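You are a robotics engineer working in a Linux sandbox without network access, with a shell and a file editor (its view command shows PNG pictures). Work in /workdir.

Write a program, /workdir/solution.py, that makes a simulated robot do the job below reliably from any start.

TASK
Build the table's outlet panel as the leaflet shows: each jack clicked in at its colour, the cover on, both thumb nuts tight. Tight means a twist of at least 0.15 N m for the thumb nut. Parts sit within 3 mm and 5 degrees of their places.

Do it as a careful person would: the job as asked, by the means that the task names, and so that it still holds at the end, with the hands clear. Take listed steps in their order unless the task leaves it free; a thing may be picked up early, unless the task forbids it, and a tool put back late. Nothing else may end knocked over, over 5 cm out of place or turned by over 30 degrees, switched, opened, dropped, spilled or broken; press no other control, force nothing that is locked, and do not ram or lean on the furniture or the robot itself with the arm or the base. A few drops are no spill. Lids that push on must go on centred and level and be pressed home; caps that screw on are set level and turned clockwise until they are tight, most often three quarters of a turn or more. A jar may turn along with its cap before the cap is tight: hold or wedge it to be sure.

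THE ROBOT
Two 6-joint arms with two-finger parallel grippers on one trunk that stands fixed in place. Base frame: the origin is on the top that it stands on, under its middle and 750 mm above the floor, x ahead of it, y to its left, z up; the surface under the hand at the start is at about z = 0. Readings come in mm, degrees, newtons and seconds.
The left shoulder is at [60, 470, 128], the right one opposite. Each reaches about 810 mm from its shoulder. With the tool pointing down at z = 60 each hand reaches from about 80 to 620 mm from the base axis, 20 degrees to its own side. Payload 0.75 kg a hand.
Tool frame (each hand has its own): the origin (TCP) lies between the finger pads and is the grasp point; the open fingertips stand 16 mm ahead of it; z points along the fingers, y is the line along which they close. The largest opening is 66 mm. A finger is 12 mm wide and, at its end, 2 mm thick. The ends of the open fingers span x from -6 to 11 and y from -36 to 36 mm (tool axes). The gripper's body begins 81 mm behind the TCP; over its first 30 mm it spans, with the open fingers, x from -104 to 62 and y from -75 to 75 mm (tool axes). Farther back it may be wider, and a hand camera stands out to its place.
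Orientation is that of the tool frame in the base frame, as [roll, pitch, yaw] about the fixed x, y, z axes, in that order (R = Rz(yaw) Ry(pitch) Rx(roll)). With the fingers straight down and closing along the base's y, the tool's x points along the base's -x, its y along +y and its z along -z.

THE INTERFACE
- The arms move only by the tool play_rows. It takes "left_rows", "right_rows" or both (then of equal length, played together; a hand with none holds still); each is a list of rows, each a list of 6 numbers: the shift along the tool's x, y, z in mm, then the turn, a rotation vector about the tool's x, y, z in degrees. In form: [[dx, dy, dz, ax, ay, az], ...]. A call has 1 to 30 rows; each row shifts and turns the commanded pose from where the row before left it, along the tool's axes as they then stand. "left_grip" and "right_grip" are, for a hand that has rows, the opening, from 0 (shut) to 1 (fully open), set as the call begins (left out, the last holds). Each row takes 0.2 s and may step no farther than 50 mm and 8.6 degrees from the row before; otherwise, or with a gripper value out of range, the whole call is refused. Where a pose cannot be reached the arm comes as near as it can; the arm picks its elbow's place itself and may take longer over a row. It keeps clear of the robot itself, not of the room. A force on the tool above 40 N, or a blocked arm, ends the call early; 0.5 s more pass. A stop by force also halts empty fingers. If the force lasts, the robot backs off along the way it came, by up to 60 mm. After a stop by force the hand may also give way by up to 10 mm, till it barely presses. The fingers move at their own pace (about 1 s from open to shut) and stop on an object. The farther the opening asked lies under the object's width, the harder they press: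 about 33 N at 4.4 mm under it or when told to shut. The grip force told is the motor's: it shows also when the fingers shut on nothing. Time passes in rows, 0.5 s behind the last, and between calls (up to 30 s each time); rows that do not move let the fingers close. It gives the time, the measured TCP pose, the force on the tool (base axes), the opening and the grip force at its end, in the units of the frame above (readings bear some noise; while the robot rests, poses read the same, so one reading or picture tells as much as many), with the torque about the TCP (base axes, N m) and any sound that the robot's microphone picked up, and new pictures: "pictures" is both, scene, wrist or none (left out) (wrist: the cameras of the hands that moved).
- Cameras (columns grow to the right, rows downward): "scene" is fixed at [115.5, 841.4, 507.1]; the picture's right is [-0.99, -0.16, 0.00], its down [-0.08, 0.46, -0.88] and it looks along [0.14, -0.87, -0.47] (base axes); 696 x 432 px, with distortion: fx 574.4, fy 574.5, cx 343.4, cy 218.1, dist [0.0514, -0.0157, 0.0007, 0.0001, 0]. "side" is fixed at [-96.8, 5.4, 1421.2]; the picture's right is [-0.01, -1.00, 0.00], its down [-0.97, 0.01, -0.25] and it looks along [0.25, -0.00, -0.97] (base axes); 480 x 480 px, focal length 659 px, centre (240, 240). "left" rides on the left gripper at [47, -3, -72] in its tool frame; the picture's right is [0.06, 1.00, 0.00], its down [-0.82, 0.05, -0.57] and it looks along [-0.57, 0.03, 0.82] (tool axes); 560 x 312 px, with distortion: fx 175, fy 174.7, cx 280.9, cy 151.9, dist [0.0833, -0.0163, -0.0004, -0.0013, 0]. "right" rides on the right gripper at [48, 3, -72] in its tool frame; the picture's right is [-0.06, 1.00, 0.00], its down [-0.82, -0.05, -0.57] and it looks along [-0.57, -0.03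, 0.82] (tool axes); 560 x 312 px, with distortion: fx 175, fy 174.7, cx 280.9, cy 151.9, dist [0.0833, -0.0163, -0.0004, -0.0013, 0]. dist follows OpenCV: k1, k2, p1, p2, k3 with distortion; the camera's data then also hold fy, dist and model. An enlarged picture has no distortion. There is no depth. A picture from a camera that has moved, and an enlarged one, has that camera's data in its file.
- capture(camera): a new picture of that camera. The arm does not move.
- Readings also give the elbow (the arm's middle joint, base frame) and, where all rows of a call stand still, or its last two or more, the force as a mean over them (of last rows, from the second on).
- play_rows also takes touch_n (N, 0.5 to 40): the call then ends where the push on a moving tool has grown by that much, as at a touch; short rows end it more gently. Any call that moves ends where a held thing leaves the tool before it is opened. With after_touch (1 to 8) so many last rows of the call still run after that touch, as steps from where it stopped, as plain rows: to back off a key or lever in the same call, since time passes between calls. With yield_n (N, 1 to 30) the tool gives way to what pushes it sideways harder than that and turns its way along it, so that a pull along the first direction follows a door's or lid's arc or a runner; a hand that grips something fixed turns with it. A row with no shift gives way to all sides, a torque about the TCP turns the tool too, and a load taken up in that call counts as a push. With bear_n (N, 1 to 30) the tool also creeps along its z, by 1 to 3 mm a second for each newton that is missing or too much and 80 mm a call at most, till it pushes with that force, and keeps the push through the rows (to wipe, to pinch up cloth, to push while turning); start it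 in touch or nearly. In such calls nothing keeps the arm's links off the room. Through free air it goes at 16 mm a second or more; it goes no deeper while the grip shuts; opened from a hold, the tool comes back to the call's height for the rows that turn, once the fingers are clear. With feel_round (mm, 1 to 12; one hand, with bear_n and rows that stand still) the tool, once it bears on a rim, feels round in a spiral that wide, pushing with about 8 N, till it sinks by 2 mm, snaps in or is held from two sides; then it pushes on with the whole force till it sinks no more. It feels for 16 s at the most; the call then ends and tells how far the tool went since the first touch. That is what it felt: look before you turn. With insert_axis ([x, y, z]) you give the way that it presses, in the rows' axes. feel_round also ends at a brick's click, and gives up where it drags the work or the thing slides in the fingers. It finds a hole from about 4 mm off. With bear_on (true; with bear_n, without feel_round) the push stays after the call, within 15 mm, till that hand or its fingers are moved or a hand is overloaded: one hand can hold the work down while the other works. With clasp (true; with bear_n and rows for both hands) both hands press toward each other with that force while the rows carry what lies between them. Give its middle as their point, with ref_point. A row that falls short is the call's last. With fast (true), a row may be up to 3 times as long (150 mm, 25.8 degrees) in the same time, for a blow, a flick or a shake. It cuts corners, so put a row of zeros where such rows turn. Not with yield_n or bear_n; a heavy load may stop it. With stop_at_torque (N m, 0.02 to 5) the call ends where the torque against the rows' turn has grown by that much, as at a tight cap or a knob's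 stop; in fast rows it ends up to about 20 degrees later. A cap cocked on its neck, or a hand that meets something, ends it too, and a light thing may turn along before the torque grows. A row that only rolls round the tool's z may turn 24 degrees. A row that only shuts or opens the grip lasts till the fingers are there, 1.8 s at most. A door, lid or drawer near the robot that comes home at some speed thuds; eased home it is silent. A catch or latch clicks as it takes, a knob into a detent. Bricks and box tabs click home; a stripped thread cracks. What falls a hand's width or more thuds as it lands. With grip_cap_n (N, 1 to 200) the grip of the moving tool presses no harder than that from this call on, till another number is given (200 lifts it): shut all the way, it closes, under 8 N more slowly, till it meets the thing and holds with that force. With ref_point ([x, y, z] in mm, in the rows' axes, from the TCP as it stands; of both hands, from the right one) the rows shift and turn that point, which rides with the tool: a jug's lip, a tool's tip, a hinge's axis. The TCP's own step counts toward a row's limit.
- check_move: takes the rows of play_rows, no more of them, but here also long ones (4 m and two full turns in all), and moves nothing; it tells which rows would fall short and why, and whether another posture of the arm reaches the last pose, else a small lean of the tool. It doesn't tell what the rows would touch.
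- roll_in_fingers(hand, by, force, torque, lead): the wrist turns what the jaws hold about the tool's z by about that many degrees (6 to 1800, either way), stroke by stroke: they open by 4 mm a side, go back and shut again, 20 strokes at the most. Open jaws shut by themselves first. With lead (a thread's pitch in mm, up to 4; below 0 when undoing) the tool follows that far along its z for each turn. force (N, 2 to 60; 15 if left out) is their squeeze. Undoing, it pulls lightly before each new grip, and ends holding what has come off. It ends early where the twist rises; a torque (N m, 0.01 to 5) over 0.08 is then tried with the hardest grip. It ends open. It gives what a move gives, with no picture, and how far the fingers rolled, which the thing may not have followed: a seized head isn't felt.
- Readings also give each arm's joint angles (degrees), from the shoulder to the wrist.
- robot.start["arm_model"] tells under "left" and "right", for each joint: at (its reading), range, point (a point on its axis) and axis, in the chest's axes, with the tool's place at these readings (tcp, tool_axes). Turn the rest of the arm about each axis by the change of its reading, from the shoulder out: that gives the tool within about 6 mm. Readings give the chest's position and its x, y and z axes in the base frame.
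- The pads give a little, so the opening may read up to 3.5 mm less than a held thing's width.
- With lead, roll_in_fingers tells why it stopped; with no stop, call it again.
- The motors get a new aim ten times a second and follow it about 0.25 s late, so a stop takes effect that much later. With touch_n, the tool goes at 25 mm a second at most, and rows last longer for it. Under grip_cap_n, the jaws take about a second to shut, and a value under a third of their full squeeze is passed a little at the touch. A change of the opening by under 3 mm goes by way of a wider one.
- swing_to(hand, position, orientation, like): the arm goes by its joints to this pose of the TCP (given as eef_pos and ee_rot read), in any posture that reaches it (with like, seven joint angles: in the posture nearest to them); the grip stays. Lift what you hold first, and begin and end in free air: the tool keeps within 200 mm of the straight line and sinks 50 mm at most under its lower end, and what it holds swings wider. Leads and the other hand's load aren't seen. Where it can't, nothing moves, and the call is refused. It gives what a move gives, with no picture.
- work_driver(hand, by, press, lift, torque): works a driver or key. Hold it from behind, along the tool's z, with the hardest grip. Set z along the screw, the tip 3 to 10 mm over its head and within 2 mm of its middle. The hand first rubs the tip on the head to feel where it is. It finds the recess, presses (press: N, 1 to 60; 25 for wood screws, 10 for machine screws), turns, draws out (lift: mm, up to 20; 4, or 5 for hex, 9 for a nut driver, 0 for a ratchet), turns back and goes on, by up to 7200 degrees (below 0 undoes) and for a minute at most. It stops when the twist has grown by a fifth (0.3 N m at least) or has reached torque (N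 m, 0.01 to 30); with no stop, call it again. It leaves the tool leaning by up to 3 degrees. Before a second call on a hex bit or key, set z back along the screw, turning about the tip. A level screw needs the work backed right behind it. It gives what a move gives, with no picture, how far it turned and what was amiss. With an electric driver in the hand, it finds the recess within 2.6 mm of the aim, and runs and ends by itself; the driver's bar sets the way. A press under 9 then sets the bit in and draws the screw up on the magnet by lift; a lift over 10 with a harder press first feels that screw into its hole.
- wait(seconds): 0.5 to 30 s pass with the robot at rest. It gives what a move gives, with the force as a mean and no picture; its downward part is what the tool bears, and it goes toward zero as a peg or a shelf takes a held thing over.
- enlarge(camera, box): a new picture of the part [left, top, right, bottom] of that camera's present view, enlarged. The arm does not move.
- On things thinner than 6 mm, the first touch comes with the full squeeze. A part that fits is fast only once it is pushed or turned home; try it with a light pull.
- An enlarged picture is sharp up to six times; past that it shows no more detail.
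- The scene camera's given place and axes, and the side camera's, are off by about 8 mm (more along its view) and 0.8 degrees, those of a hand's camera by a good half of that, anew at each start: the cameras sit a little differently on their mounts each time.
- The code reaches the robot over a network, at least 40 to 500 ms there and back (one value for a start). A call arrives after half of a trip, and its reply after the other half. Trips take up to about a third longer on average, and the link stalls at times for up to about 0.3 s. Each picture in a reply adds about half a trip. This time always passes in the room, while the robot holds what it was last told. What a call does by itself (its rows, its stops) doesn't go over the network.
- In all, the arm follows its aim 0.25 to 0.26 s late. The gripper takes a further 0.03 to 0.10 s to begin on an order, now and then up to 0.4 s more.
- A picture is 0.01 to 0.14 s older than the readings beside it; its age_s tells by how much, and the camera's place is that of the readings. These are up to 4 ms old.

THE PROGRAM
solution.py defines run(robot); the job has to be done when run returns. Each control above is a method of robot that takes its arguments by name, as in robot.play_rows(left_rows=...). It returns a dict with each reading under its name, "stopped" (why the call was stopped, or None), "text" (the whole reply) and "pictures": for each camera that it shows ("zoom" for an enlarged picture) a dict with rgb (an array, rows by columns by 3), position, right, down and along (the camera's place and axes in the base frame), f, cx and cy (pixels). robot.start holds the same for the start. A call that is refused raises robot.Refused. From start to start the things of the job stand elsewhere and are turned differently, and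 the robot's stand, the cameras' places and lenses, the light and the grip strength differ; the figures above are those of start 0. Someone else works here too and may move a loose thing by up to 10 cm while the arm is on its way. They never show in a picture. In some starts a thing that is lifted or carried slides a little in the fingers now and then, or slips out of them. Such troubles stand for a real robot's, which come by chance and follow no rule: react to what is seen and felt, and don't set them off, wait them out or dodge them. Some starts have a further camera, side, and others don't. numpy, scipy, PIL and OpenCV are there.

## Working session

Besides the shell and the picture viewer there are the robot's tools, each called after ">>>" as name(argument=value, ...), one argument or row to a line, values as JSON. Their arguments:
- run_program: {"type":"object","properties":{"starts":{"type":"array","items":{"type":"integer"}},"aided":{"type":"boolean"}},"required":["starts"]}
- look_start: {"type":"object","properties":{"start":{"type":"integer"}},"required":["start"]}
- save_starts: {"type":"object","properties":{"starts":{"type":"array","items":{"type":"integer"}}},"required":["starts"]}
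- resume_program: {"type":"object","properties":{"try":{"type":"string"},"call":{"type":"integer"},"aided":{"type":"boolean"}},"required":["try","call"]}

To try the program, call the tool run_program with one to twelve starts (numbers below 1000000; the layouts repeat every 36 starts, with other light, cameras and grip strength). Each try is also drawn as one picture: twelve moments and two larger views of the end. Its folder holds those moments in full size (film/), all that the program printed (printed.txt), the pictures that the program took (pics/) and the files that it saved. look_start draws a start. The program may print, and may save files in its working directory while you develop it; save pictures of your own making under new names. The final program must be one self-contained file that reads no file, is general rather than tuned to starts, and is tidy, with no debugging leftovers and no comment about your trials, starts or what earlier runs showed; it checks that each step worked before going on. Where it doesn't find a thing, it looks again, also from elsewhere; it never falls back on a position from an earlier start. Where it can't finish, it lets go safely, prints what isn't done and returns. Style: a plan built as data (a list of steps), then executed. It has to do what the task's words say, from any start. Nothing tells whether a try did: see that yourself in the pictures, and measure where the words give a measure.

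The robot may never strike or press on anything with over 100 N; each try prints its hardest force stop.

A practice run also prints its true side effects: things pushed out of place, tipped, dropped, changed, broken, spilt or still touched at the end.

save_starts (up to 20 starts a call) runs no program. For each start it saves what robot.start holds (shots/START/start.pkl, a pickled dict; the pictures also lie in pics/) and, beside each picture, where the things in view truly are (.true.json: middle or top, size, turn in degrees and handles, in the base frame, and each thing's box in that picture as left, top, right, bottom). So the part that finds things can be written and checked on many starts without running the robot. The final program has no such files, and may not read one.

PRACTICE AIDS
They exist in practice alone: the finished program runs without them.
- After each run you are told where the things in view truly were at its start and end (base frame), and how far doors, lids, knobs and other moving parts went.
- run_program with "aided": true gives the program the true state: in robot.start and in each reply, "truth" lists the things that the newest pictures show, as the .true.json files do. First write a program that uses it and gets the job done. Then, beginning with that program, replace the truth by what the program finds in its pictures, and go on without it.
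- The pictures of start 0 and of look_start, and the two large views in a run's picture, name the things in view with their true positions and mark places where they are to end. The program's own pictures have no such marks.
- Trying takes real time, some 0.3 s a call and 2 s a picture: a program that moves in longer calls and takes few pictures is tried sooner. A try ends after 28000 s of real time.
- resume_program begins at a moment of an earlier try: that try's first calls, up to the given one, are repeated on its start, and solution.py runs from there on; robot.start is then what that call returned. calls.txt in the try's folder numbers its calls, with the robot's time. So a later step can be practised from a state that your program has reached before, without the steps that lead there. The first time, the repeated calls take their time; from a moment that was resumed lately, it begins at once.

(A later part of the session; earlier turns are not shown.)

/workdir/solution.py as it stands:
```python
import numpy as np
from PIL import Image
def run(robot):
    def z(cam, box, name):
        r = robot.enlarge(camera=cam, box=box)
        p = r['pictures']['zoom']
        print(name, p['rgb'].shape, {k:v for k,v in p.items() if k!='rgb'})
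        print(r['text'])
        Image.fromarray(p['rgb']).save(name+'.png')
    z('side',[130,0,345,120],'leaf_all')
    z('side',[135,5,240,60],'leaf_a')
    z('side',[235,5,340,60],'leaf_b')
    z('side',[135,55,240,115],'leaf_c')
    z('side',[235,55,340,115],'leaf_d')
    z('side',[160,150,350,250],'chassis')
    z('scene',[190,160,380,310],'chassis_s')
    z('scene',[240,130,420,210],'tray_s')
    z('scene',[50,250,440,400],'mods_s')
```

View /tmp/a.png

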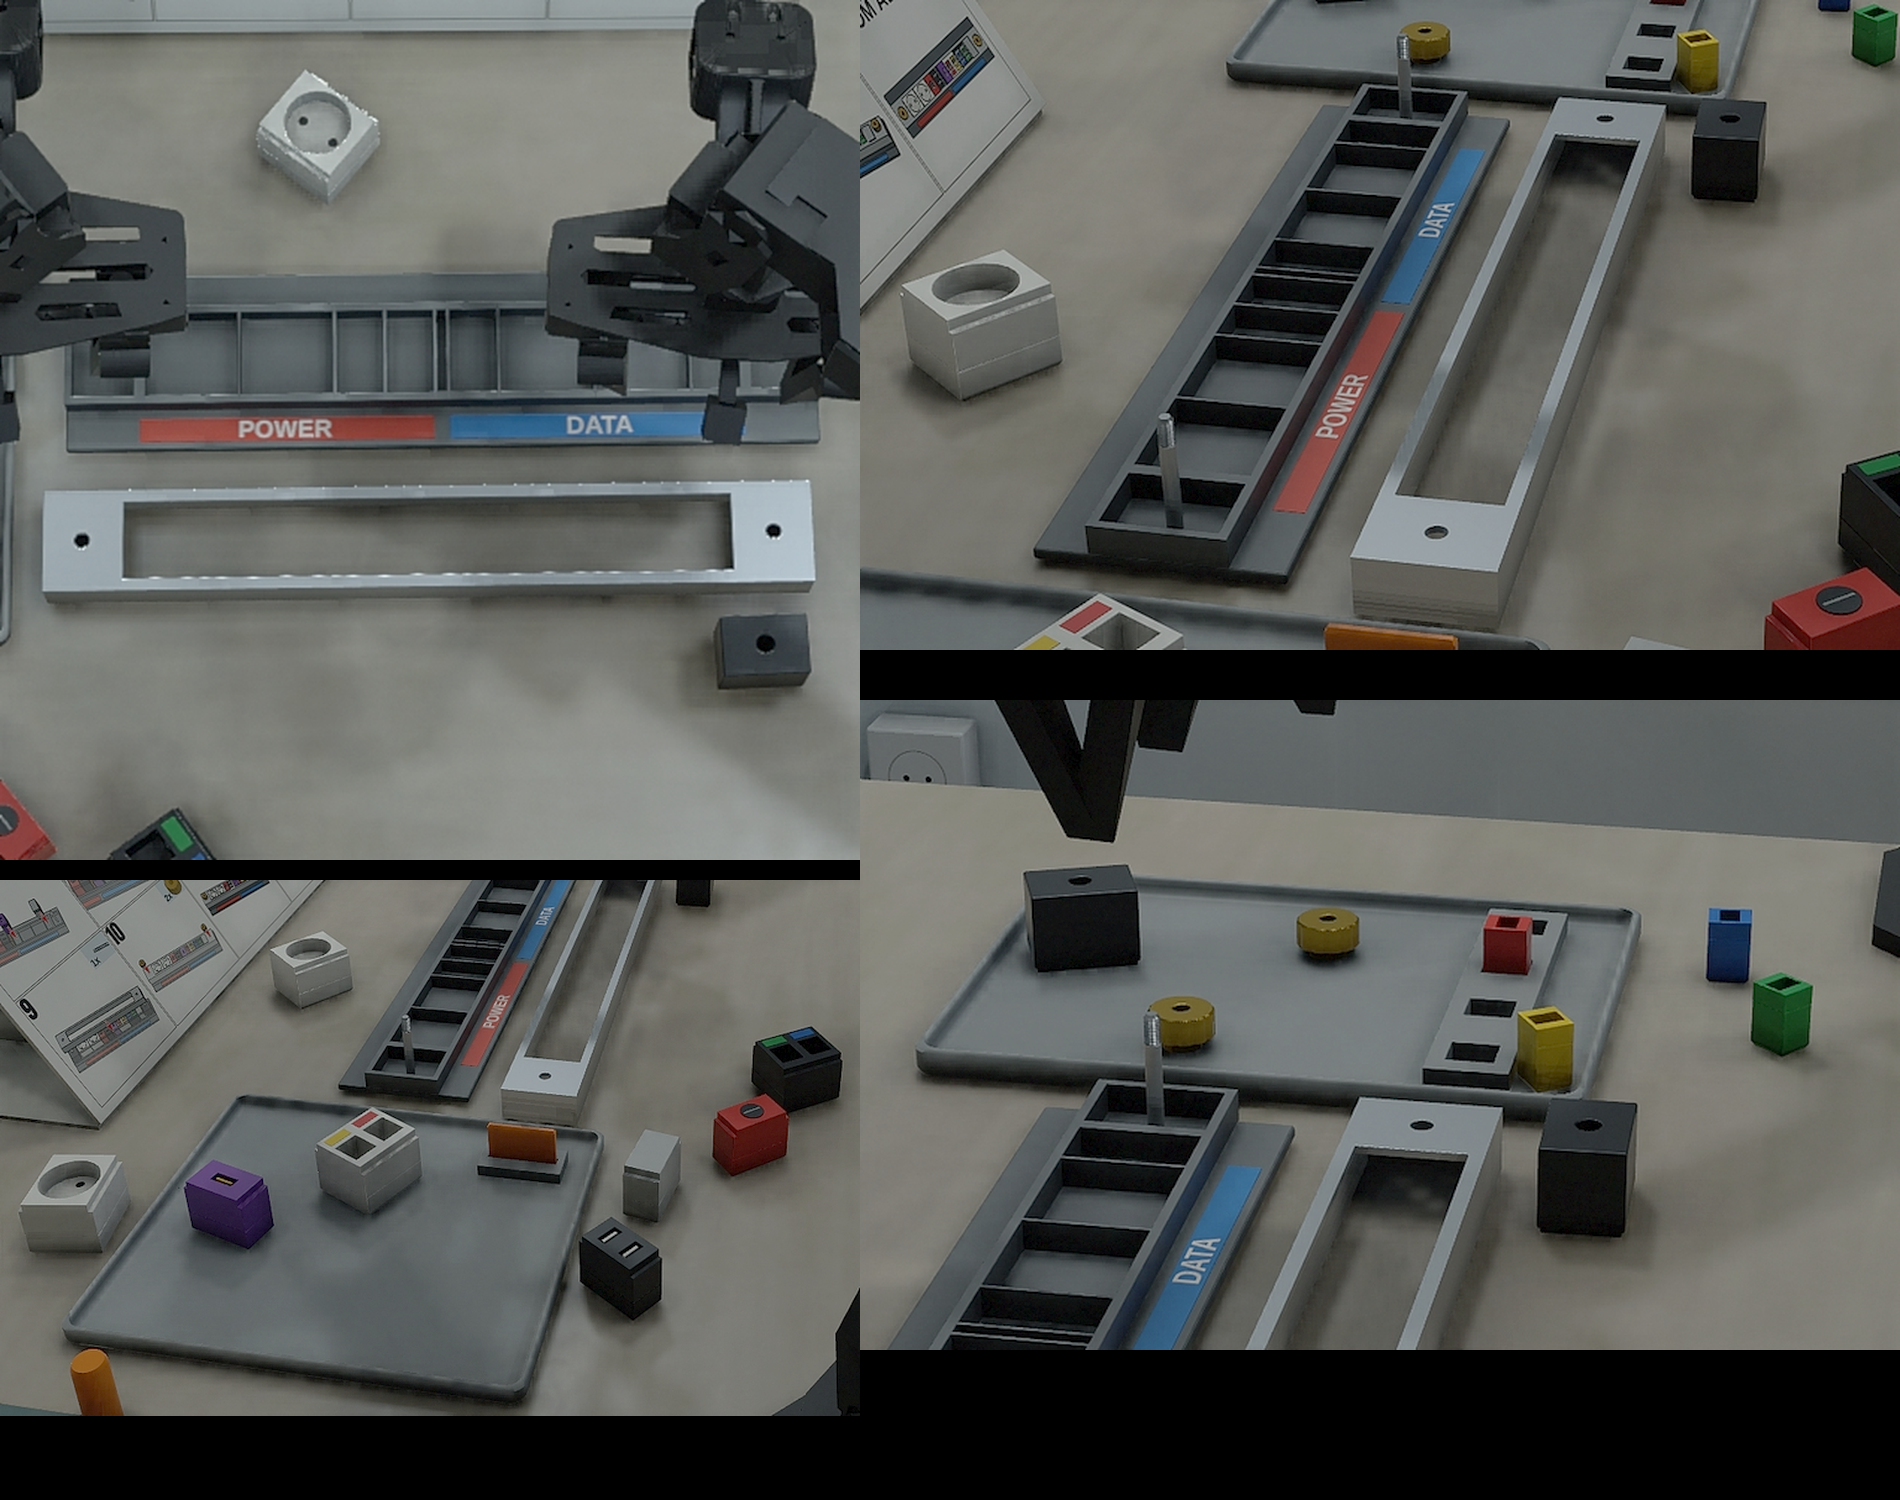

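View /workdir/runs/003_start0/film.png

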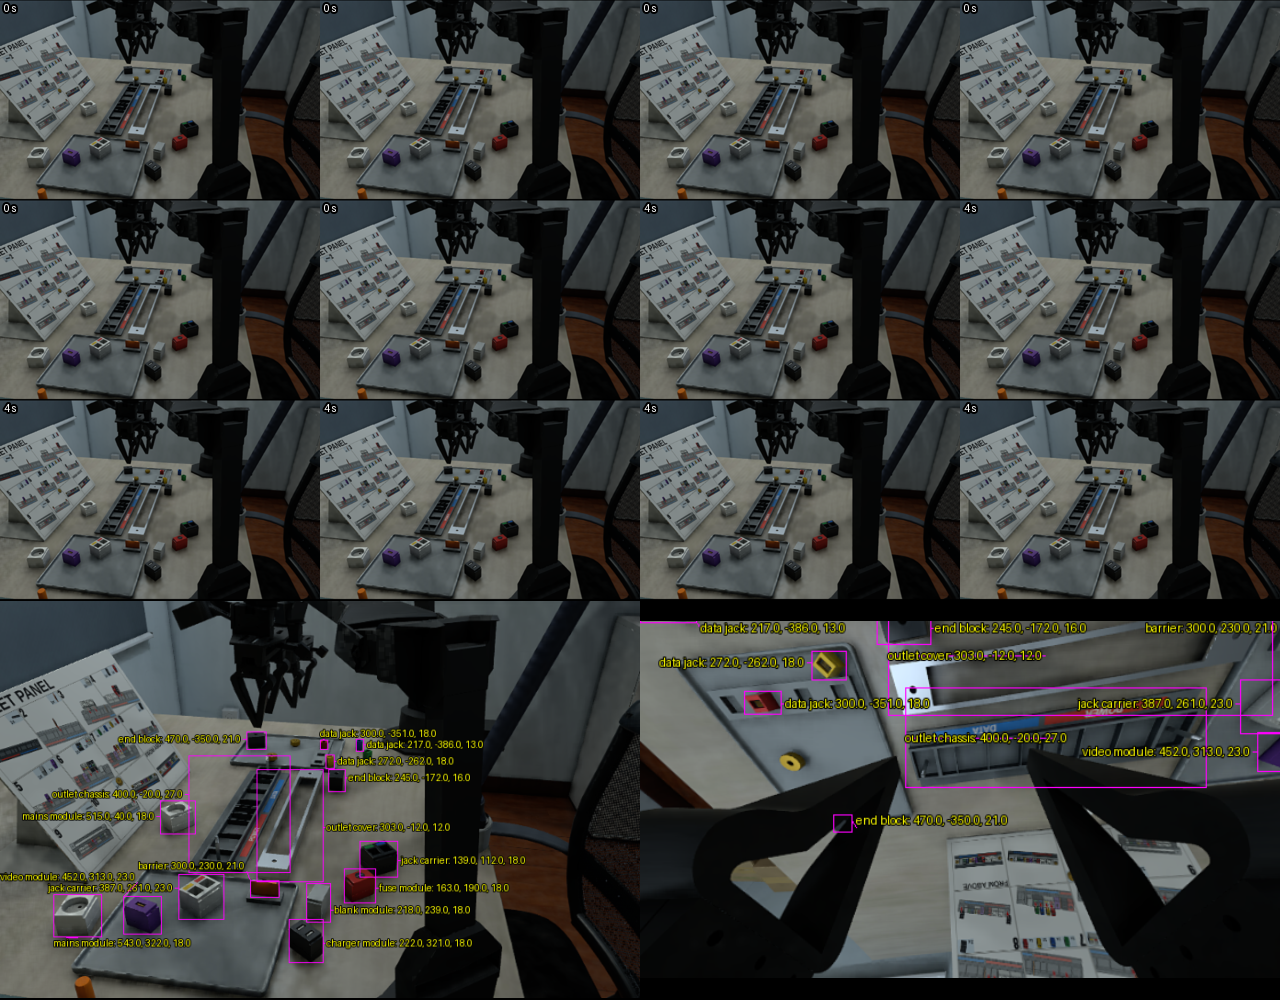

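```bash
cd /workdir; python3 -c "
from PIL import Image
import numpy as np
W=Image.new('RGB',(1920,1440))
for i in range(12):
    im=Image.open(f'shots/{i+2}/pics/000_side.png')
    W.paste(im,((i%4)*480,(i//4)*480))
W=W.point(lambda v:int(255*(v/255)**0.8))
W.save('/tmp/a.png')
"
python3 - <<'EOF'
import json,glob,collections
import numpy as np
A=collections.defaultdict(list)
for s in range(18):
    fs=sorted(glob.glob(f'shots/{s}/pics/*.true.json'))
    T={}
    for f in fs:
        for t in json.load(open(f))['things']:
            T[(t['name'],tuple(t['centre']))]=t
    for k,t in T.items(): A[k[0]].append(t['centre']+[t['yaw'],t['tilt']])
for k,v in A.items():
    v=np.array(v); print(k,len(v),v.min(0),v.max(0))
print(np.array(A['outlet chassis']));print(np.array(A['outlet cover']));print(np.array(A['barrier']))
EOF
```

```text
outlet chassis 18 [ 337. -165.   27.  -95.    0.] [430. -14.  27. -82.   0.]
mains module 36 [  76. -136.   18. -175.    0.] [559. 381.  23. 171.   0.]
jack carrier 36 [  87.   25.   18. -175.    0.] [559. 482.  23. 180.   0.]
video module 18 [ 139.  -37.   18. -161.    0.] [552. 353.  23. 178.   0.]
fuse module 18 [ 125.   29.   18. -174.    0.] [556. 347.  23. 151.   0.]
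blank module 18 [  67.  144.   18. -176.    0.] [319. 385.  23. 177.   0.]
charger module 18 [ 111.   91.   18. -169.    0.] [304. 385.  23. 176.   0.]
barrier 18 [250.  80.  21. -90.   0.] [305. 230.  21. -89.   0.]
end block 36 [  48. -529.   16. -180.    0.] [560. -78.  21. 166.   0.]
outlet cover 18 [ 186. -168.   12. -111.    0.] [304. -11.  12.  84.   0.]
data jack 54 [  53. -631.    9. -180.    0.] [ 392. -149.   18.  179.   90.]
[[ 400.  -20.   27.  -90.    0.]
 [ 430.  -27.   27.  -82.    0.]
 [ 390.  -30.   27.  -86.    0.]
 [ 400.  -70.   27.  -90.    0.]
 [ 346.  -70.   27.  -90.    0.]
 [ 430.  -22.   27.  -91.    0.]
 [ 398.  -22.   27.  -95.    0.]
 [ 337.  -70.   27.  -87.    0.]
 [ 408.  -22.   27.  -91.    0.]
 [ 349.  -80.   27.  -92.    0.]
 [ 384.  -22.   27.  -89.    0.]
 [ 376.  -32.   27.  -90.    0.]
 [ 401.  -61.   27.  -90.    0.]
 [ 361. -165.   27.  -85.    0.]
 [ 350.  -70.   27.  -90.    0.]
 [ 409.  -30.   27.  -89.    0.]
 [ 397.  -25.   27.  -90.    0.]
 [ 393.  -14.   27.  -87.    0.]]
[[ 303.  -12.   12.  -90.    0.]
 [ 290.  -11.   12.  -93.    0.]
 [ 284.  -15.   12.  -91.    0.]
 [ 304.  -73.   12.  -89.    0.]
 [ 186.  -70.   12. -111.    0.]
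 [ 279.  -11.   12.  -97.    0.]
 [ 291.  -31.   12.  -91.    0.]
 [ 227.  -74.   12.  -91.    0.]
 [ 301.  -12.   12.  -84.    0.]
 [ 242.  -78.   12.  -90.    0.]
 [ 290.  -20.   12.  -90.    0.]
 [ 283.  -21.   12.  -89.    0.]
 [ 294.  -66.   12.  -95.    0.]
 [ 243. -168.   12.  -93.    0.]
 [ 249.  -80.   12.  -89.    0.]
 [ 304.  -21.   12.  -86.    0.]
 [ 227.  -21.   12.   84.    0.]
 [ 290.  -20.   12.  -90.    0.]]
[[300. 230.  21. -90.   0.]
 [300. 230.  21. -90.   0.]
 [300. 230.  21. -90.   0.]
 [300. 180.  21. -90.   0.]
 [250. 180.  21. -90.   0.]
 [300. 230.  21. -90.   0.]
 [305. 224.  21. -90.   0.]
 [250. 180.  21. -90.   0.]
 [300. 230.  21. -90.   0.]
 [250. 180.  21. -90.   0.]
 [300. 230.  21. -90.   0.]
 [300. 230.  21. -90.   0.]
 [300. 180.  21. -90.   0.]
 [250.  80.  21. -90.   0.]
 [255. 178.  21. -89.   0.]
 [300. 230.  21. -90.   0.]
 [300. 230.  21. -90.   0.]
 [300. 230.  21. -90.   0.]]
```

View /tmp/a.png

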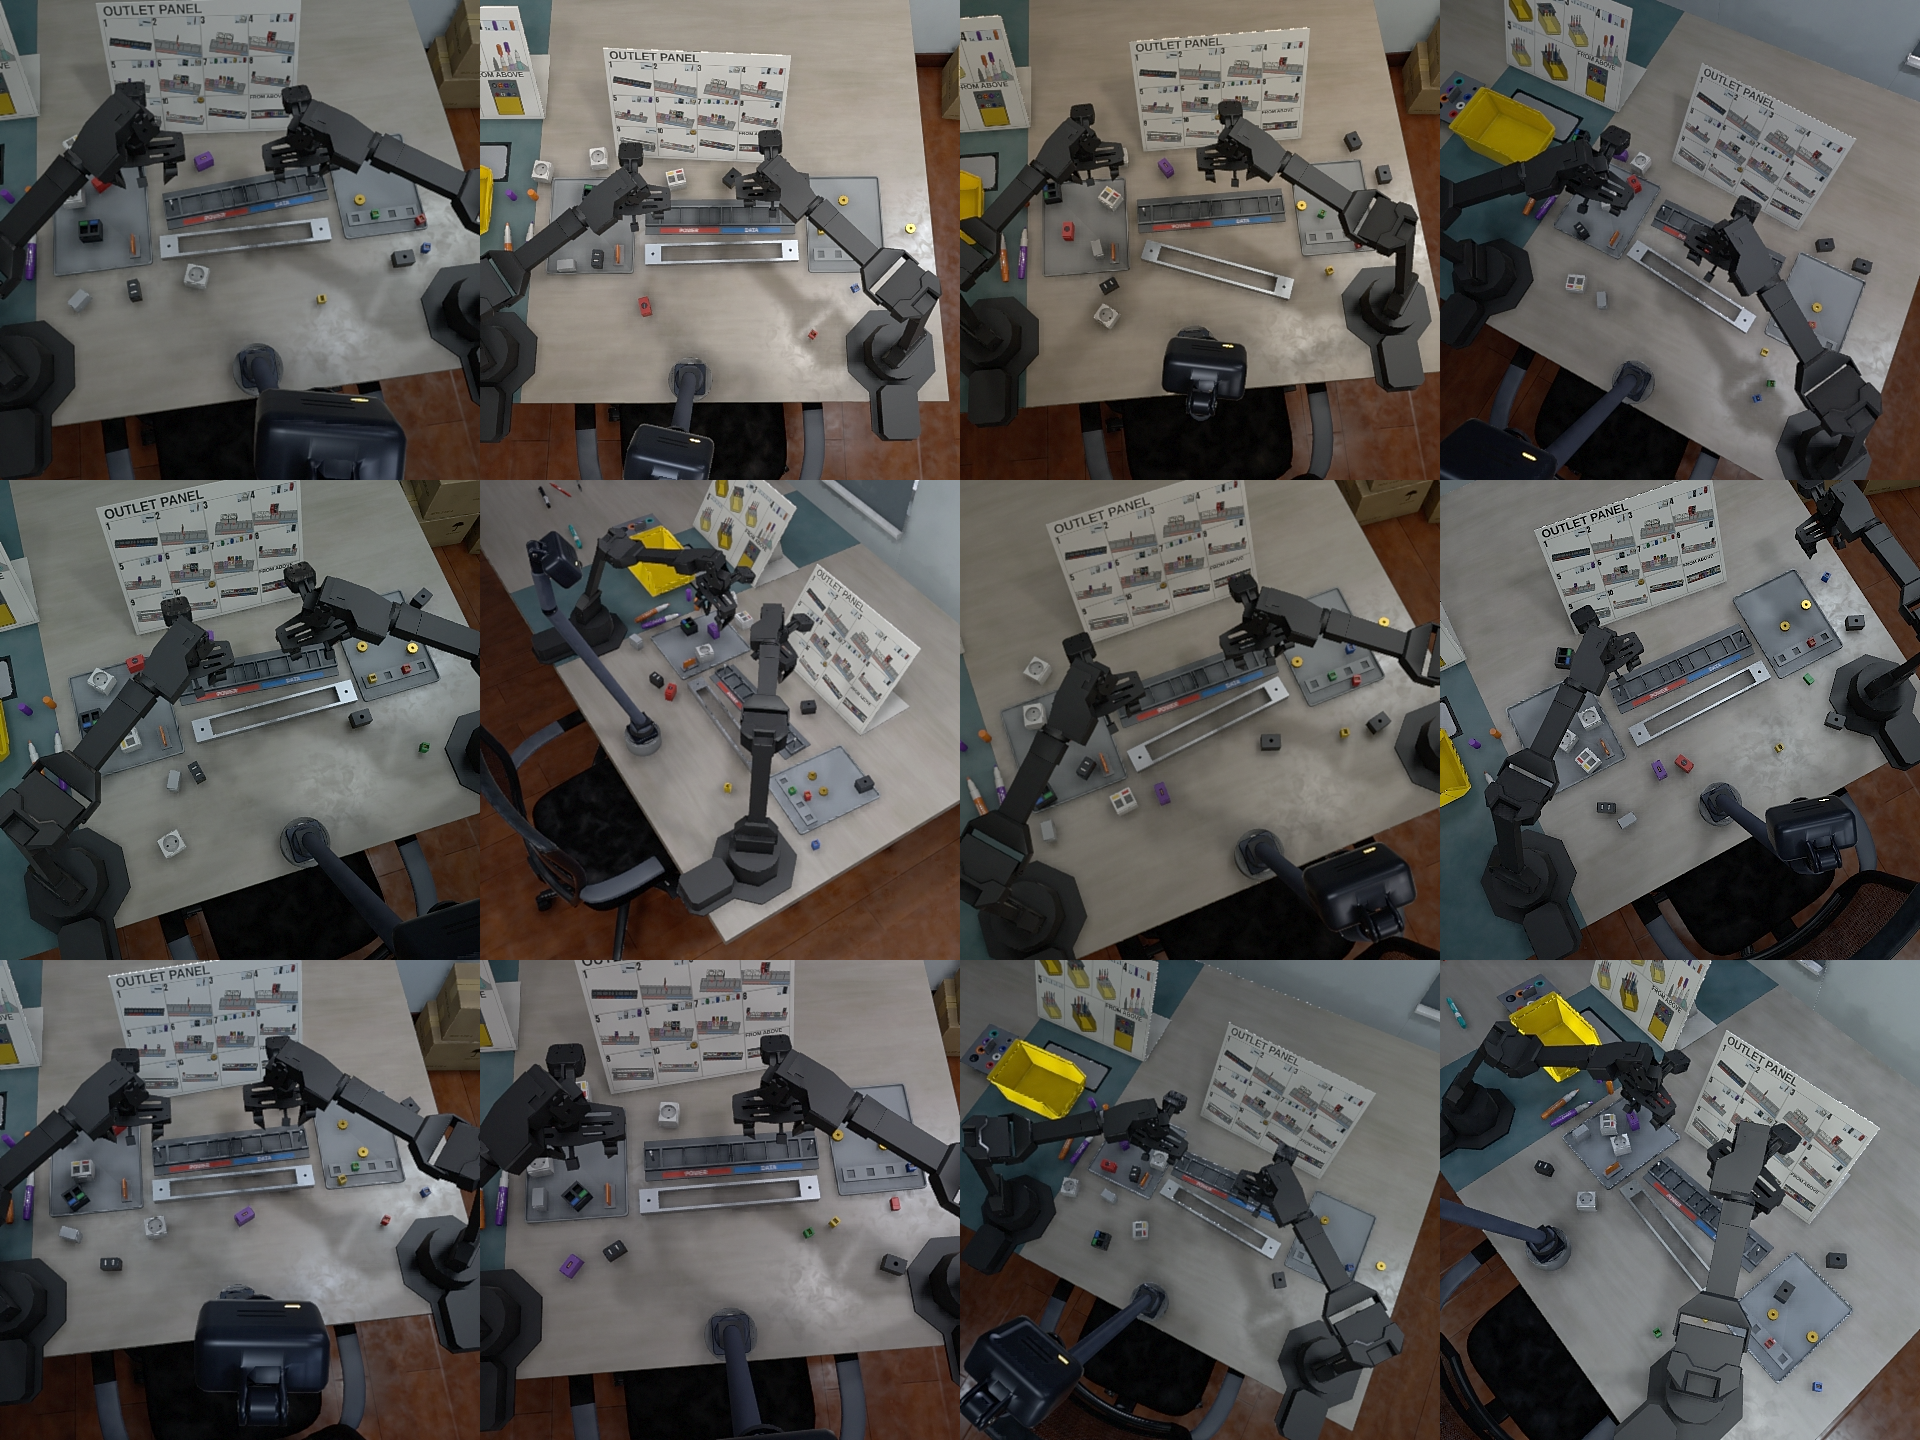

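```bash
cd /workdir
python3 - <<'EOF'
import json,glob,collections
import numpy as np
for s in range(18):
    fs=sorted(glob.glob(f'shots/{s}/pics/*.true.json'))
    T={}
    for f in fs:
        for t in json.load(open(f))['things']:
            T[(t['name'],tuple(t['centre']))]=t
    print(s,[(t['centre'],t['yaw'],t['tilt'],t['size']) if t['tilt'] else t['centre'] for k,t in T.items() if k[0]=='data jack'],[t['centre'] for k,t in T.items() if k[0]=='end block'])
import pickle
for s in range(18):
    st=pickle.load(open(f'shots/{s}/start.pkl','rb'))
    p=st['pictures']
    print(s,st['left_eef_pos'],st['right_eef_pos'],st['arm_model']['left']['point'][0],st['chest position'],p['left']['rgb'].shape,p['left']['f'],p['left']['cx'],p['left']['cy'],p['left']['dist'][:2],p['scene']['f'],p['scene']['rgb'].shape, p['left']['model'])
EOF
```

```text
0 [[300.0, -351.0, 18.0], [272.0, -262.0, 18.0], [217.0, -386.0, 13.0]] [[245.0, -172.0, 16.0], [470.0, -350.0, 21.0]]
1 [[189.0, -244.0, 13.0], [271.0, -251.0, 18.0], [127.0, -317.0, 13.0]] [[432.0, -260.0, 21.0], [324.0, -465.0, 16.0]]
2 [[274.0, -407.0, 18.0], [126.0, -155.0, 13.0], [209.0, -404.0, 13.0]] [[191.0, -347.0, 16.0], [463.0, -276.0, 21.0]]
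3 [[104.0, -288.0, 13.0], [358.0, -319.0, 18.0], [215.0, -395.0, 13.0]] [[498.0, -100.0, 16.0], [502.0, -230.0, 16.0]]
4 [[221.0, -428.0, 18.0], [160.0, -345.0, 13.0], [271.0, -548.0, 13.0]] [[504.0, -459.0, 16.0], [402.0, -522.0, 16.0]]
5 [[327.0, -334.0, 18.0], [211.0, -255.0, 13.0], [103.0, -282.0, 13.0]] [[548.0, -289.0, 16.0], [537.0, -398.0, 16.0]]
6 [[300.0, -351.0, 18.0], [300.0, -267.0, 18.0], [333.0, -472.0, 13.0]] [[219.0, -209.0, 16.0], [460.0, -458.0, 16.0]]
7 [[279.0, -392.0, 18.0], [116.0, -259.0, 13.0], [215.0, -515.0, 13.0]] [[460.0, -147.0, 16.0], [427.0, -442.0, 21.0]]
8 [[271.0, -355.0, 18.0], [171.0, -279.0, 13.0], [345.0, -376.0, 18.0]] [[211.0, -120.0, 16.0], [164.0, -356.0, 16.0]]
9 [[250.0, -401.0, 18.0], [53.0, -194.0, 13.0], [392.0, -532.0, 13.0]] [[48.0, -348.0, 16.0], [245.0, -529.0, 16.0]]
10 [[164.0, -355.0, 13.0], [270.0, -272.0, 18.0], [221.0, -461.0, 13.0]] [[497.0, -173.0, 16.0], [443.0, -472.0, 16.0]]
11 [([239.0, -366.0, 9.0], 90.0, 90, [15.0, 17.0, 26.0]), [208.0, -232.0, 13.0], [314.0, -409.0, 18.0]] [[489.0, -78.0, 16.0], [111.0, -338.0, 16.0]]
12 [[300.0, -401.0, 18.0], [333.0, -343.0, 18.0], [327.0, -450.0, 18.0]] [[208.0, -289.0, 16.0], [207.0, -523.0, 16.0]]
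13 [[250.0, -501.0, 18.0], [180.0, -367.0, 13.0], [265.0, -631.0, 13.0]] [[357.0, -442.0, 21.0], [509.0, -469.0, 16.0]]
14 [[280.0, -411.0, 18.0], [223.0, -326.0, 18.0], [295.0, -522.0, 13.0]] [[487.0, -349.0, 16.0], [95.0, -235.0, 16.0]]
15 [[293.0, -381.0, 18.0], [322.0, -314.0, 18.0], [339.0, -424.0, 18.0]] [[560.0, -305.0, 16.0], [140.0, -341.0, 16.0]]
16 [[243.0, -346.0, 13.0], [358.0, -319.0, 18.0], [157.0, -314.0, 13.0]] [[231.0, -462.0, 16.0], [482.0, -133.0, 16.0]]
17 [[142.0, -244.0, 13.0], [151.0, -149.0, 13.0], [171.0, -365.0, 13.0]] [[110.0, -333.0, 16.0], [517.0, -180.0, 16.0]]
0 [310.5, 168.3, 279.9] [326.6, -134.0, 210.8] [60.0, 470.0, -48.0] [0.0, 0.0, 127.8] (312, 560, 3) 175.0 280.9 151.9 [ 0.0833 -0.0163] 574.4 (432, 696, 3) radial
1 [363.1, 205.7, 211.0] [333.5, -114.6, 241.1] [60.0, 470.0, -48.0] [-0.1, -0.1, 128.0] (312, 560, 3) 175.0 280.9 151.9 [ 0.0833 -0.0163] 574.4 (432, 696, 3) radial
2 [316.7, 156.4, 273.8] [326.2, -131.1, 210.7] [60.0, 470.0, -48.0] [0.1, -0.1, 128.0] (312, 560, 3) 175.0 280.9 151.9 [ 0.0833 -0.0163] 529.4 (432, 696, 3) radial
3 [335.5, 108.3, 230.3] [372.8, -185.2, 210.3] [60.0, 470.0, -48.0] [-0.1, 0.0, 128.0] (312, 560, 3) 175.0 280.9 151.9 [ 0.0833 -0.0163] 567.1 (432, 696, 3) radial
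4 [370.5, 191.6, 210.5] [333.1, -115.2, 249.3] [60.0, 470.0, -48.0] [-0.0, -0.1, 128.0] (312, 560, 3) 175.0 280.9 151.9 [ 0.0833 -0.0163] 574.4 (432, 696, 3) radial
5 [285.1, 209.8, 305.4] [279.9, -71.1, 271.6] [60.0, 470.0, -48.0] [0.1, -0.2, 128.1] (312, 560, 3) 175.0 280.9 151.9 [ 0.0833 -0.0163] 550.7 (432, 696, 3) radial
6 [326.8, 132.2, 210.8] [334.5, -109.9, 209.7] [60.0, 470.0, -48.0] [-0.2, 0.2, 128.0] (312, 560, 3) 175.0 280.9 151.9 [ 0.0833 -0.0163] 574.4 (432, 696, 3) radial
7 [277.7, 77.5, 270.6] [317.9, -153.0, 253.3] [60.0, 470.0, -48.0] [0.2, -0.2, 128.0] (312, 560, 3) 175.0 280.9 151.9 [ 0.0833 -0.0163] 514.2 (432, 696, 3) radial
8 [300.6, 186.2, 280.6] [330.9, -121.1, 211.8] [60.0, 470.0, -48.0] [0.1, 0.1, 128.0] (312, 560, 3) 175.0 280.9 151.9 [ 0.0833 -0.0163] 488.9 (432, 696, 3) radial
9 [340.1, 91.7, 209.6] [395.3, -469.6, 206.0] [60.0, 470.0, -48.0] [-0.1, -0.0, 127.8] (312, 560, 3) 175.0 280.9 151.9 [ 0.0833 -0.0163] 557.3 (432, 696, 3) radial
10 [312.8, 163.1, 234.4] [332.1, -119.2, 210.7] [60.0, 470.0, -48.0] [-0.0, -0.1, 128.0] (312, 560, 3) 175.0 280.9 151.9 [ 0.0833 -0.0163] 543.0 (432, 696, 3) radial
11 [282.9, 212.7, 298.0] [336.7, -103.7, 211.6] [60.0, 470.0, -48.0] [0.0, -0.0, 127.9] (312, 560, 3) 175.0 280.9 151.9 [ 0.0833 -0.0163] 574.4 (432, 696, 3) radial
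12 [328.3, 128.0, 210.5] [314.9, -158.8, 210.6] [60.0, 470.0, -48.0] [0.1, 0.1, 128.1] (312, 560, 3) 175.0 280.9 151.9 [ 0.0833 -0.0163] 533.0 (432, 696, 3) radial
13 [350.2, 40.1, 209.2] [311.9, -278.5, 313.6] [60.0, 470.0, -48.0] [-0.0, -0.0, 128.0] (312, 560, 3) 175.0 280.9 151.9 [ 0.0833 -0.0163] 542.6 (432, 696, 3) radial
14 [335.5, 109.1, 259.7] [288.7, -203.0, 278.9] [60.0, 470.0, -48.0] [-0.0, 0.1, 127.9] (312, 560, 3) 175.0 280.9 151.9 [ 0.0833 -0.0163] 566.0 (432, 696, 3) radial
15 [378.0, 175.2, 210.5] [317.3, -153.8, 210.6] [60.0, 470.0, -48.0] [-0.0, -0.1, 127.9] (312, 560, 3) 175.0 280.9 151.9 [ 0.0833 -0.0163] 574.4 (432, 696, 3) radial
16 [337.5, 245.9, 259.4] [344.9, -74.9, 209.7] [60.0, 470.0, -48.0] [-0.1, -0.1, 128.0] (312, 560, 3) 175.0 280.9 151.9 [ 0.0833 -0.0163] 507.6 (432, 696, 3) radial
17 [366.8, 198.7, 210.9] [277.3, -79.1, 269.6] [60.0, 470.0, -48.0] [0.0, -0.2, 127.9] (312, 560, 3) 175.0 280.9 151.9 [ 0.0833 -0.0163] 508.5 (432, 696, 3) radial
```

```bash
mkdir -p /workdir/dev; cd /workdir/dev; cat > explib.py <<'EOF'
import numpy as np, pickle, time
from scipy.spatial.transform import Rotation as Rot
def pose(p, R):
    T=np.eye(4); T[:3,:3]=R; T[:3,3]=p; return T
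def down(psi, tilt=0.0):
    return Rot.from_euler('z',psi,degrees=True).as_matrix()@np.diag([-1.,1,-1])@Rot.from_euler('y',tilt,degrees=True).as_matrix()
class X:
    def __init__(s, robot):
        s.r=robot; s.last=robot.start; s.log=[]
        s.cmd={h:s.read(h) for h in('left','right')}
    def read(s,h):
        return pose(s.last[h+'_eef_pos'],Rot.from_euler('xyz',s.last[h+'_ee_rot'],degrees=True).as_matrix())
    def rec(s,tag,r):
        if 'left_eef_pos' in r: s.last=r
        s.log.append(dict(tag=tag,reply=r,state={k:v for k,v in s.last.items() if k not in('pictures','truth')},cmd={h:v.copy() for h,v in s.cmd.items()}))
        if r.get('stopped'): print('STOP',tag,r['stopped'])
        return r
    def rows(s,A,B,mm=40,deg=8):
        rv=Rot.from_matrix(A[:3,:3].T@B[:3,:3]).as_rotvec()
        d=B[:3,3]-A[:3,3]
        n=int(max(1,np.ceil(np.linalg.norm(d)/mm),np.ceil(np.degrees(np.linalg.norm(rv))/deg)))
        out=[]
        for i in range(n):
            R=A[:3,:3]@Rot.from_rotvec(rv*i/n).as_matrix()
            out.append([float(v) for v in list(R.T@d/n)+list(np.degrees(rv)/n)])
        return out
    def go(s,h,T,tag='go',mm=40,deg=8,still=0,grip=None,**kw):
        rows=s.rows(s.cmd[h],T,mm,deg)+[[0]*6]*still
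        s.cmd[h]=T.copy()
        if grip is not None: kw[h+'_grip']=grip
        while rows:
            r=s.r.play_rows(**{h+'_rows':rows[:30]},**kw); rows=rows[30:]
        return s.rec(tag,r)
    def err(s,h):
        A=s.read(h);B=s.cmd[h]
        return np.r_[A[:3,3]-B[:3,3],Rot.from_matrix(A[:3,:3]@B[:3,:3].T).as_rotvec(degrees=True)].round(2)
    def cap(s,c,tag): return s.rec(tag,s.r.capture(camera=c))
    def zoom(s,c,box,tag): return s.rec(tag,s.r.enlarge(camera=c,box=[float(b) for b in box]))
    def save(s): pickle.dump(s.log,open('log.pkl','wb'))
EOF
cat > e1.py <<'EOF'
def run(robot):
    np.set_printoptions(suppress=True,linewidth=200)
    x=X(robot); t0=time.time()
    x.go('right',pose([300,-420,250],down(0)))
    print(x.last['text'])
    x.go('left',pose([300,380,250],down(0)))
    for i,b in enumerate([[165,145,245,225],[220,145,300,225],[270,145,350,225]]): x.zoom('side',b,f'side{i}')
    for i,b in enumerate([[165,190,245,270],[270,190,350,270]]): x.zoom('side',b,f'sidec{i}')
    x.cap('left','surveyL'); x.cap('right','surveyR')
    x.go('left',pose([380,100,200],down(-90))); print(x.err('left'))
    x.go('left',pose([380,80,90],down(-90))); print(x.err('left'))
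    x.cap('left','hoverL')
    x.zoom('left',[140,0,420,156],'hoverLz')
    print('time',time.time()-t0)
    for ax in range(3):
        for sg in (1,-1,):
            for i in range(10):
                T=x.cmd['left'].copy(); T[ax,3]+=sg*1.5
                r=x.go('left',T,'step')
                print(ax,sg,i,r['time_s'],r['left_eef_pos'],x.err('left'),r['left_joint angles'],r['left_force'])
    print('time',time.time()-t0)
    x.save()
EOF
cat explib.py e1.py > ../solution.py
```

```text
(no output)
```

>>> run_program(
  starts=[0],
)

```text
start 0: the program ran to its end; ended at 61 s after 73 calls; force stops 0; side effects: none; picture: runs/004_start0/film.png
truly, at the start (base frame, mm): outlet chassis middle [400.0, -20.0, 27.0], turned -90.0 degrees; mains module middle [543.0, 322.0, 18.0], turned -81.0 degrees; jack carrier middle [387.0, 261.0, 23.0], turned 64.0 degrees; video module middle [452.0, 313.0, 23.0], turned -106.0 degrees; jack carrier middle [139.0, 112.0, 18.0], turned 36.0 degrees; fuse module middle [163.0, 190.0, 18.0], turned 130.0 degrees; mains module middle [515.0, 40.0, 18.0], turned -129.0 degrees; blank module middle [218.0, 239.0, 18.0], turned -10.0 degrees; charger module middle [222.0, 321.0, 18.0], turned 55.0 degrees; barrier middle [300.0, 230.0, 21.0], turned -90.0 degrees; end block middle [245.0, -172.0, 16.0], turned 2.0 degrees; end block middle [470.0, -350.0, 21.0], turned -68.0 degrees; outlet cover middle [303.0, -12.0, 12.0], turned -90.0 degrees; data jack middle [300.0, -351.0, 18.0], turned -90.0 degrees; data jack middle [272.0, -262.0, 18.0], turned -147.0 degrees; data jack middle [217.0, -386.0, 13.0], turned 95.0 degrees
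truly, at the end (base frame, mm): outlet chassis middle [400.0, -20.0, 27.0], turned -90.0 degrees; mains module middle [543.0, 322.0, 18.0], turned -81.0 degrees; jack carrier middle [387.0, 261.0, 23.0], turned 64.0 degrees; video module middle [452.0, 313.0, 23.0], turned -106.0 degrees; jack carrier middle [139.0, 112.0, 18.0], turned 36.0 degrees; fuse module middle [163.0, 190.0, 18.0], turned 130.0 degrees; mains module middle [515.0, 40.0, 18.0], turned -129.0 degrees; blank module middle [218.0, 239.0, 18.0], turned -10.0 degrees; charger module middle [222.0, 321.0, 18.0], turned 55.0 degrees; barrier middle [300.0, 230.0, 21.0], turned -90.0 degrees; end block middle [245.0, -172.0, 16.0], turned 2.0 degrees; end block middle [470.0, -350.0, 21.0], turned -68.0 degrees; outlet cover middle [303.0, -12.0, 12.0], turned -90.0 degrees; data jack middle [300.0, -351.0, 18.0], turned -90.0 degrees; data jack middle [272.0, -262.0, 18.0], turned -147.0 degrees; data jack middle [217.0, -386.0, 13.0], turned 95.0 degrees

2 1 0 45.0 [380.1, 81.1, 90.7] [ 0.1  1.1 -0.8  0.1  0.   0.1] [50.5, 32.2, 0.0, 69.4, 0.0, 78.6, -39.4] [-9.2, 11.0, -2.9]
2 1 1 45.8 [380.7, 80.7, 92.3] [ 0.7  0.7 -0.7 -0.   0.   0.1] [50.5, 32.2, 0.0, 69.0, 0.0, 78.9, -39.4] [-9.0, 11.7, -2.6]
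2 1 2 46.6 [380.4, 81.0, 92.6] [ 0.4  1.  -1.9  0.2  0.1  0.1] [50.5, 32.2, 0.0, 69.0, 0.0, 79.1, -39.4] [-8.4, 10.6, -2.5]
2 1 3 47.5 [379.7, 80.8, 93.7] [-0.3  0.8 -2.3  0.2  0.2  0.1] [50.6, 32.2, 0.0, 68.7, 0.0, 79.4, -39.4] [-7.5, 9.6, -2.9]
2 1 4 48.4 [379.8, 80.8, 94.5] [-0.2  0.8 -3.   0.3  0.2  0.1] [50.6, 32.2, 0.0, 68.6, 0.0, 79.6, -39.4] [-6.8, 10.1, -3.9]
2 1 5 49.2 [379.5, 80.8, 95.4] [-0.5  0.8 -3.6  0.3  0.2  0.1] [50.6, 32.2, 0.0, 68.4, 0.0, 79.9, -39.4] [-7.3, 9.8, -3.3]
2 1 6 50.0 [379.7, 80.5, 96.9] [-0.3  0.5 -3.6  0.4  0.3  0.1] [50.6, 32.2, 0.0, 68.1, 0.0, 80.2, -39.4] [-8.7, 8.8, -3.7]
2 1 7 50.9 [379.6, 80.7, 97.0] [-0.4  0.7 -5.   0.4  0.3  0.1] [50.6, 32.2, 0.0, 68.0, 0.0, 80.3, -39.4] [-4.5, 5.8, -4.1]
2 1 8 51.8 [379.6, 81.0, 98.0] [-0.4  1.  -5.5  0.5  0.4  0.1] [50.6, 32.2, 0.0, 67.9, 0.0, 80.5, -39.4] [-6.3, 7.2, -4.4]
2 1 9 52.6 [379.7, 81.0, 98.9] [-0.3  1.  -6.1  0.5  0.4  0.1] [50.6, 32.2, 0.0, 67.7, -0.1, 80.8, -39.4] [-4.7, 7.0, -5.1]
2 -1 0 53.4 [379.8, 80.5, 99.8] [-0.2  0.5 -3.7  0.4  0.3  0.1] [50.6, 32.2, 0.0, 67.5, -0.1, 80.8, -39.4] [-6.4, 8.7, -4.3]
2 -1 1 54.3 [379.8, 80.4, 99.9] [-0.2  0.4 -2.1  0.4  0.3  0.1] [50.6, 32.2, 0.0, 67.5, -0.1, 80.8, -39.4] [-1.3, 1.8, 1.2]
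2 -1 2 55.1 [380.2, 79.7, 99.9] [ 0.2 -0.3 -0.6  0.2  0.2  0. ] [50.6, 32.2, 0.0, 67.5, -0.1, 80.6, -39.4] [3.3, -3.6, 2.4]
2 -1 3 56.0 [380.8, 79.0, 99.4] [ 0.8 -1.   0.4  0.  -0.  -0. ] [50.6, 32.2, 0.0, 67.6, -0.1, 80.3, -39.4] [4.9, -5.0, 4.2]
2 -1 4 56.9 [380.9, 78.9, 98.9] [ 0.9 -1.1  1.4  0.  -0.  -0. ] [50.6, 32.2, 0.0, 67.7, -0.1, 80.2, -39.4] [1.6, -2.2, 3.3]
2 -1 5 57.7 [380.6, 79.3, 97.0] [ 0.6 -0.7  1.   0.  -0.  -0. ] [50.6, 32.2, 0.0, 68.0, -0.1, 79.8, -39.4] [4.2, -5.0, 4.4]
2 -1 6 58.5 [380.3, 79.7, 95.8] [ 0.3 -0.3  1.3  0.1 -0.  -0. ] [50.6, 32.2, 0.0, 68.3, -0.1, 79.6, -39.4] [2.9, -4.0, 2.7]
2 -1 7 59.4 [380.6, 79.4, 95.4] [ 0.6 -0.6  2.4  0.  -0.  -0. ] [50.6, 32.2, 0.0, 68.3, -0.1, 79.4, -39.4] [3.5, -4.4, 4.2]
2 -1 8 60.3 [380.6, 79.3, 93.8] [ 0.6 -0.7  2.3 -0.1 -0.1  0. ] [50.6, 32.2, 0.0, 68.6, -0.1, 79.0, -39.4] [2.9, -2.8, 4.1]
2 -1 9 61.1 [380.6, 79.2, 93.0] [ 0.6 -0.8  3.  -0.1 -0.1  0. ] [50.7, 32.2, 0.0, 68.7, -0.1, 78.9, -39.4] [3.6, -3.4, 4.6]
time 39.48108172416687
```

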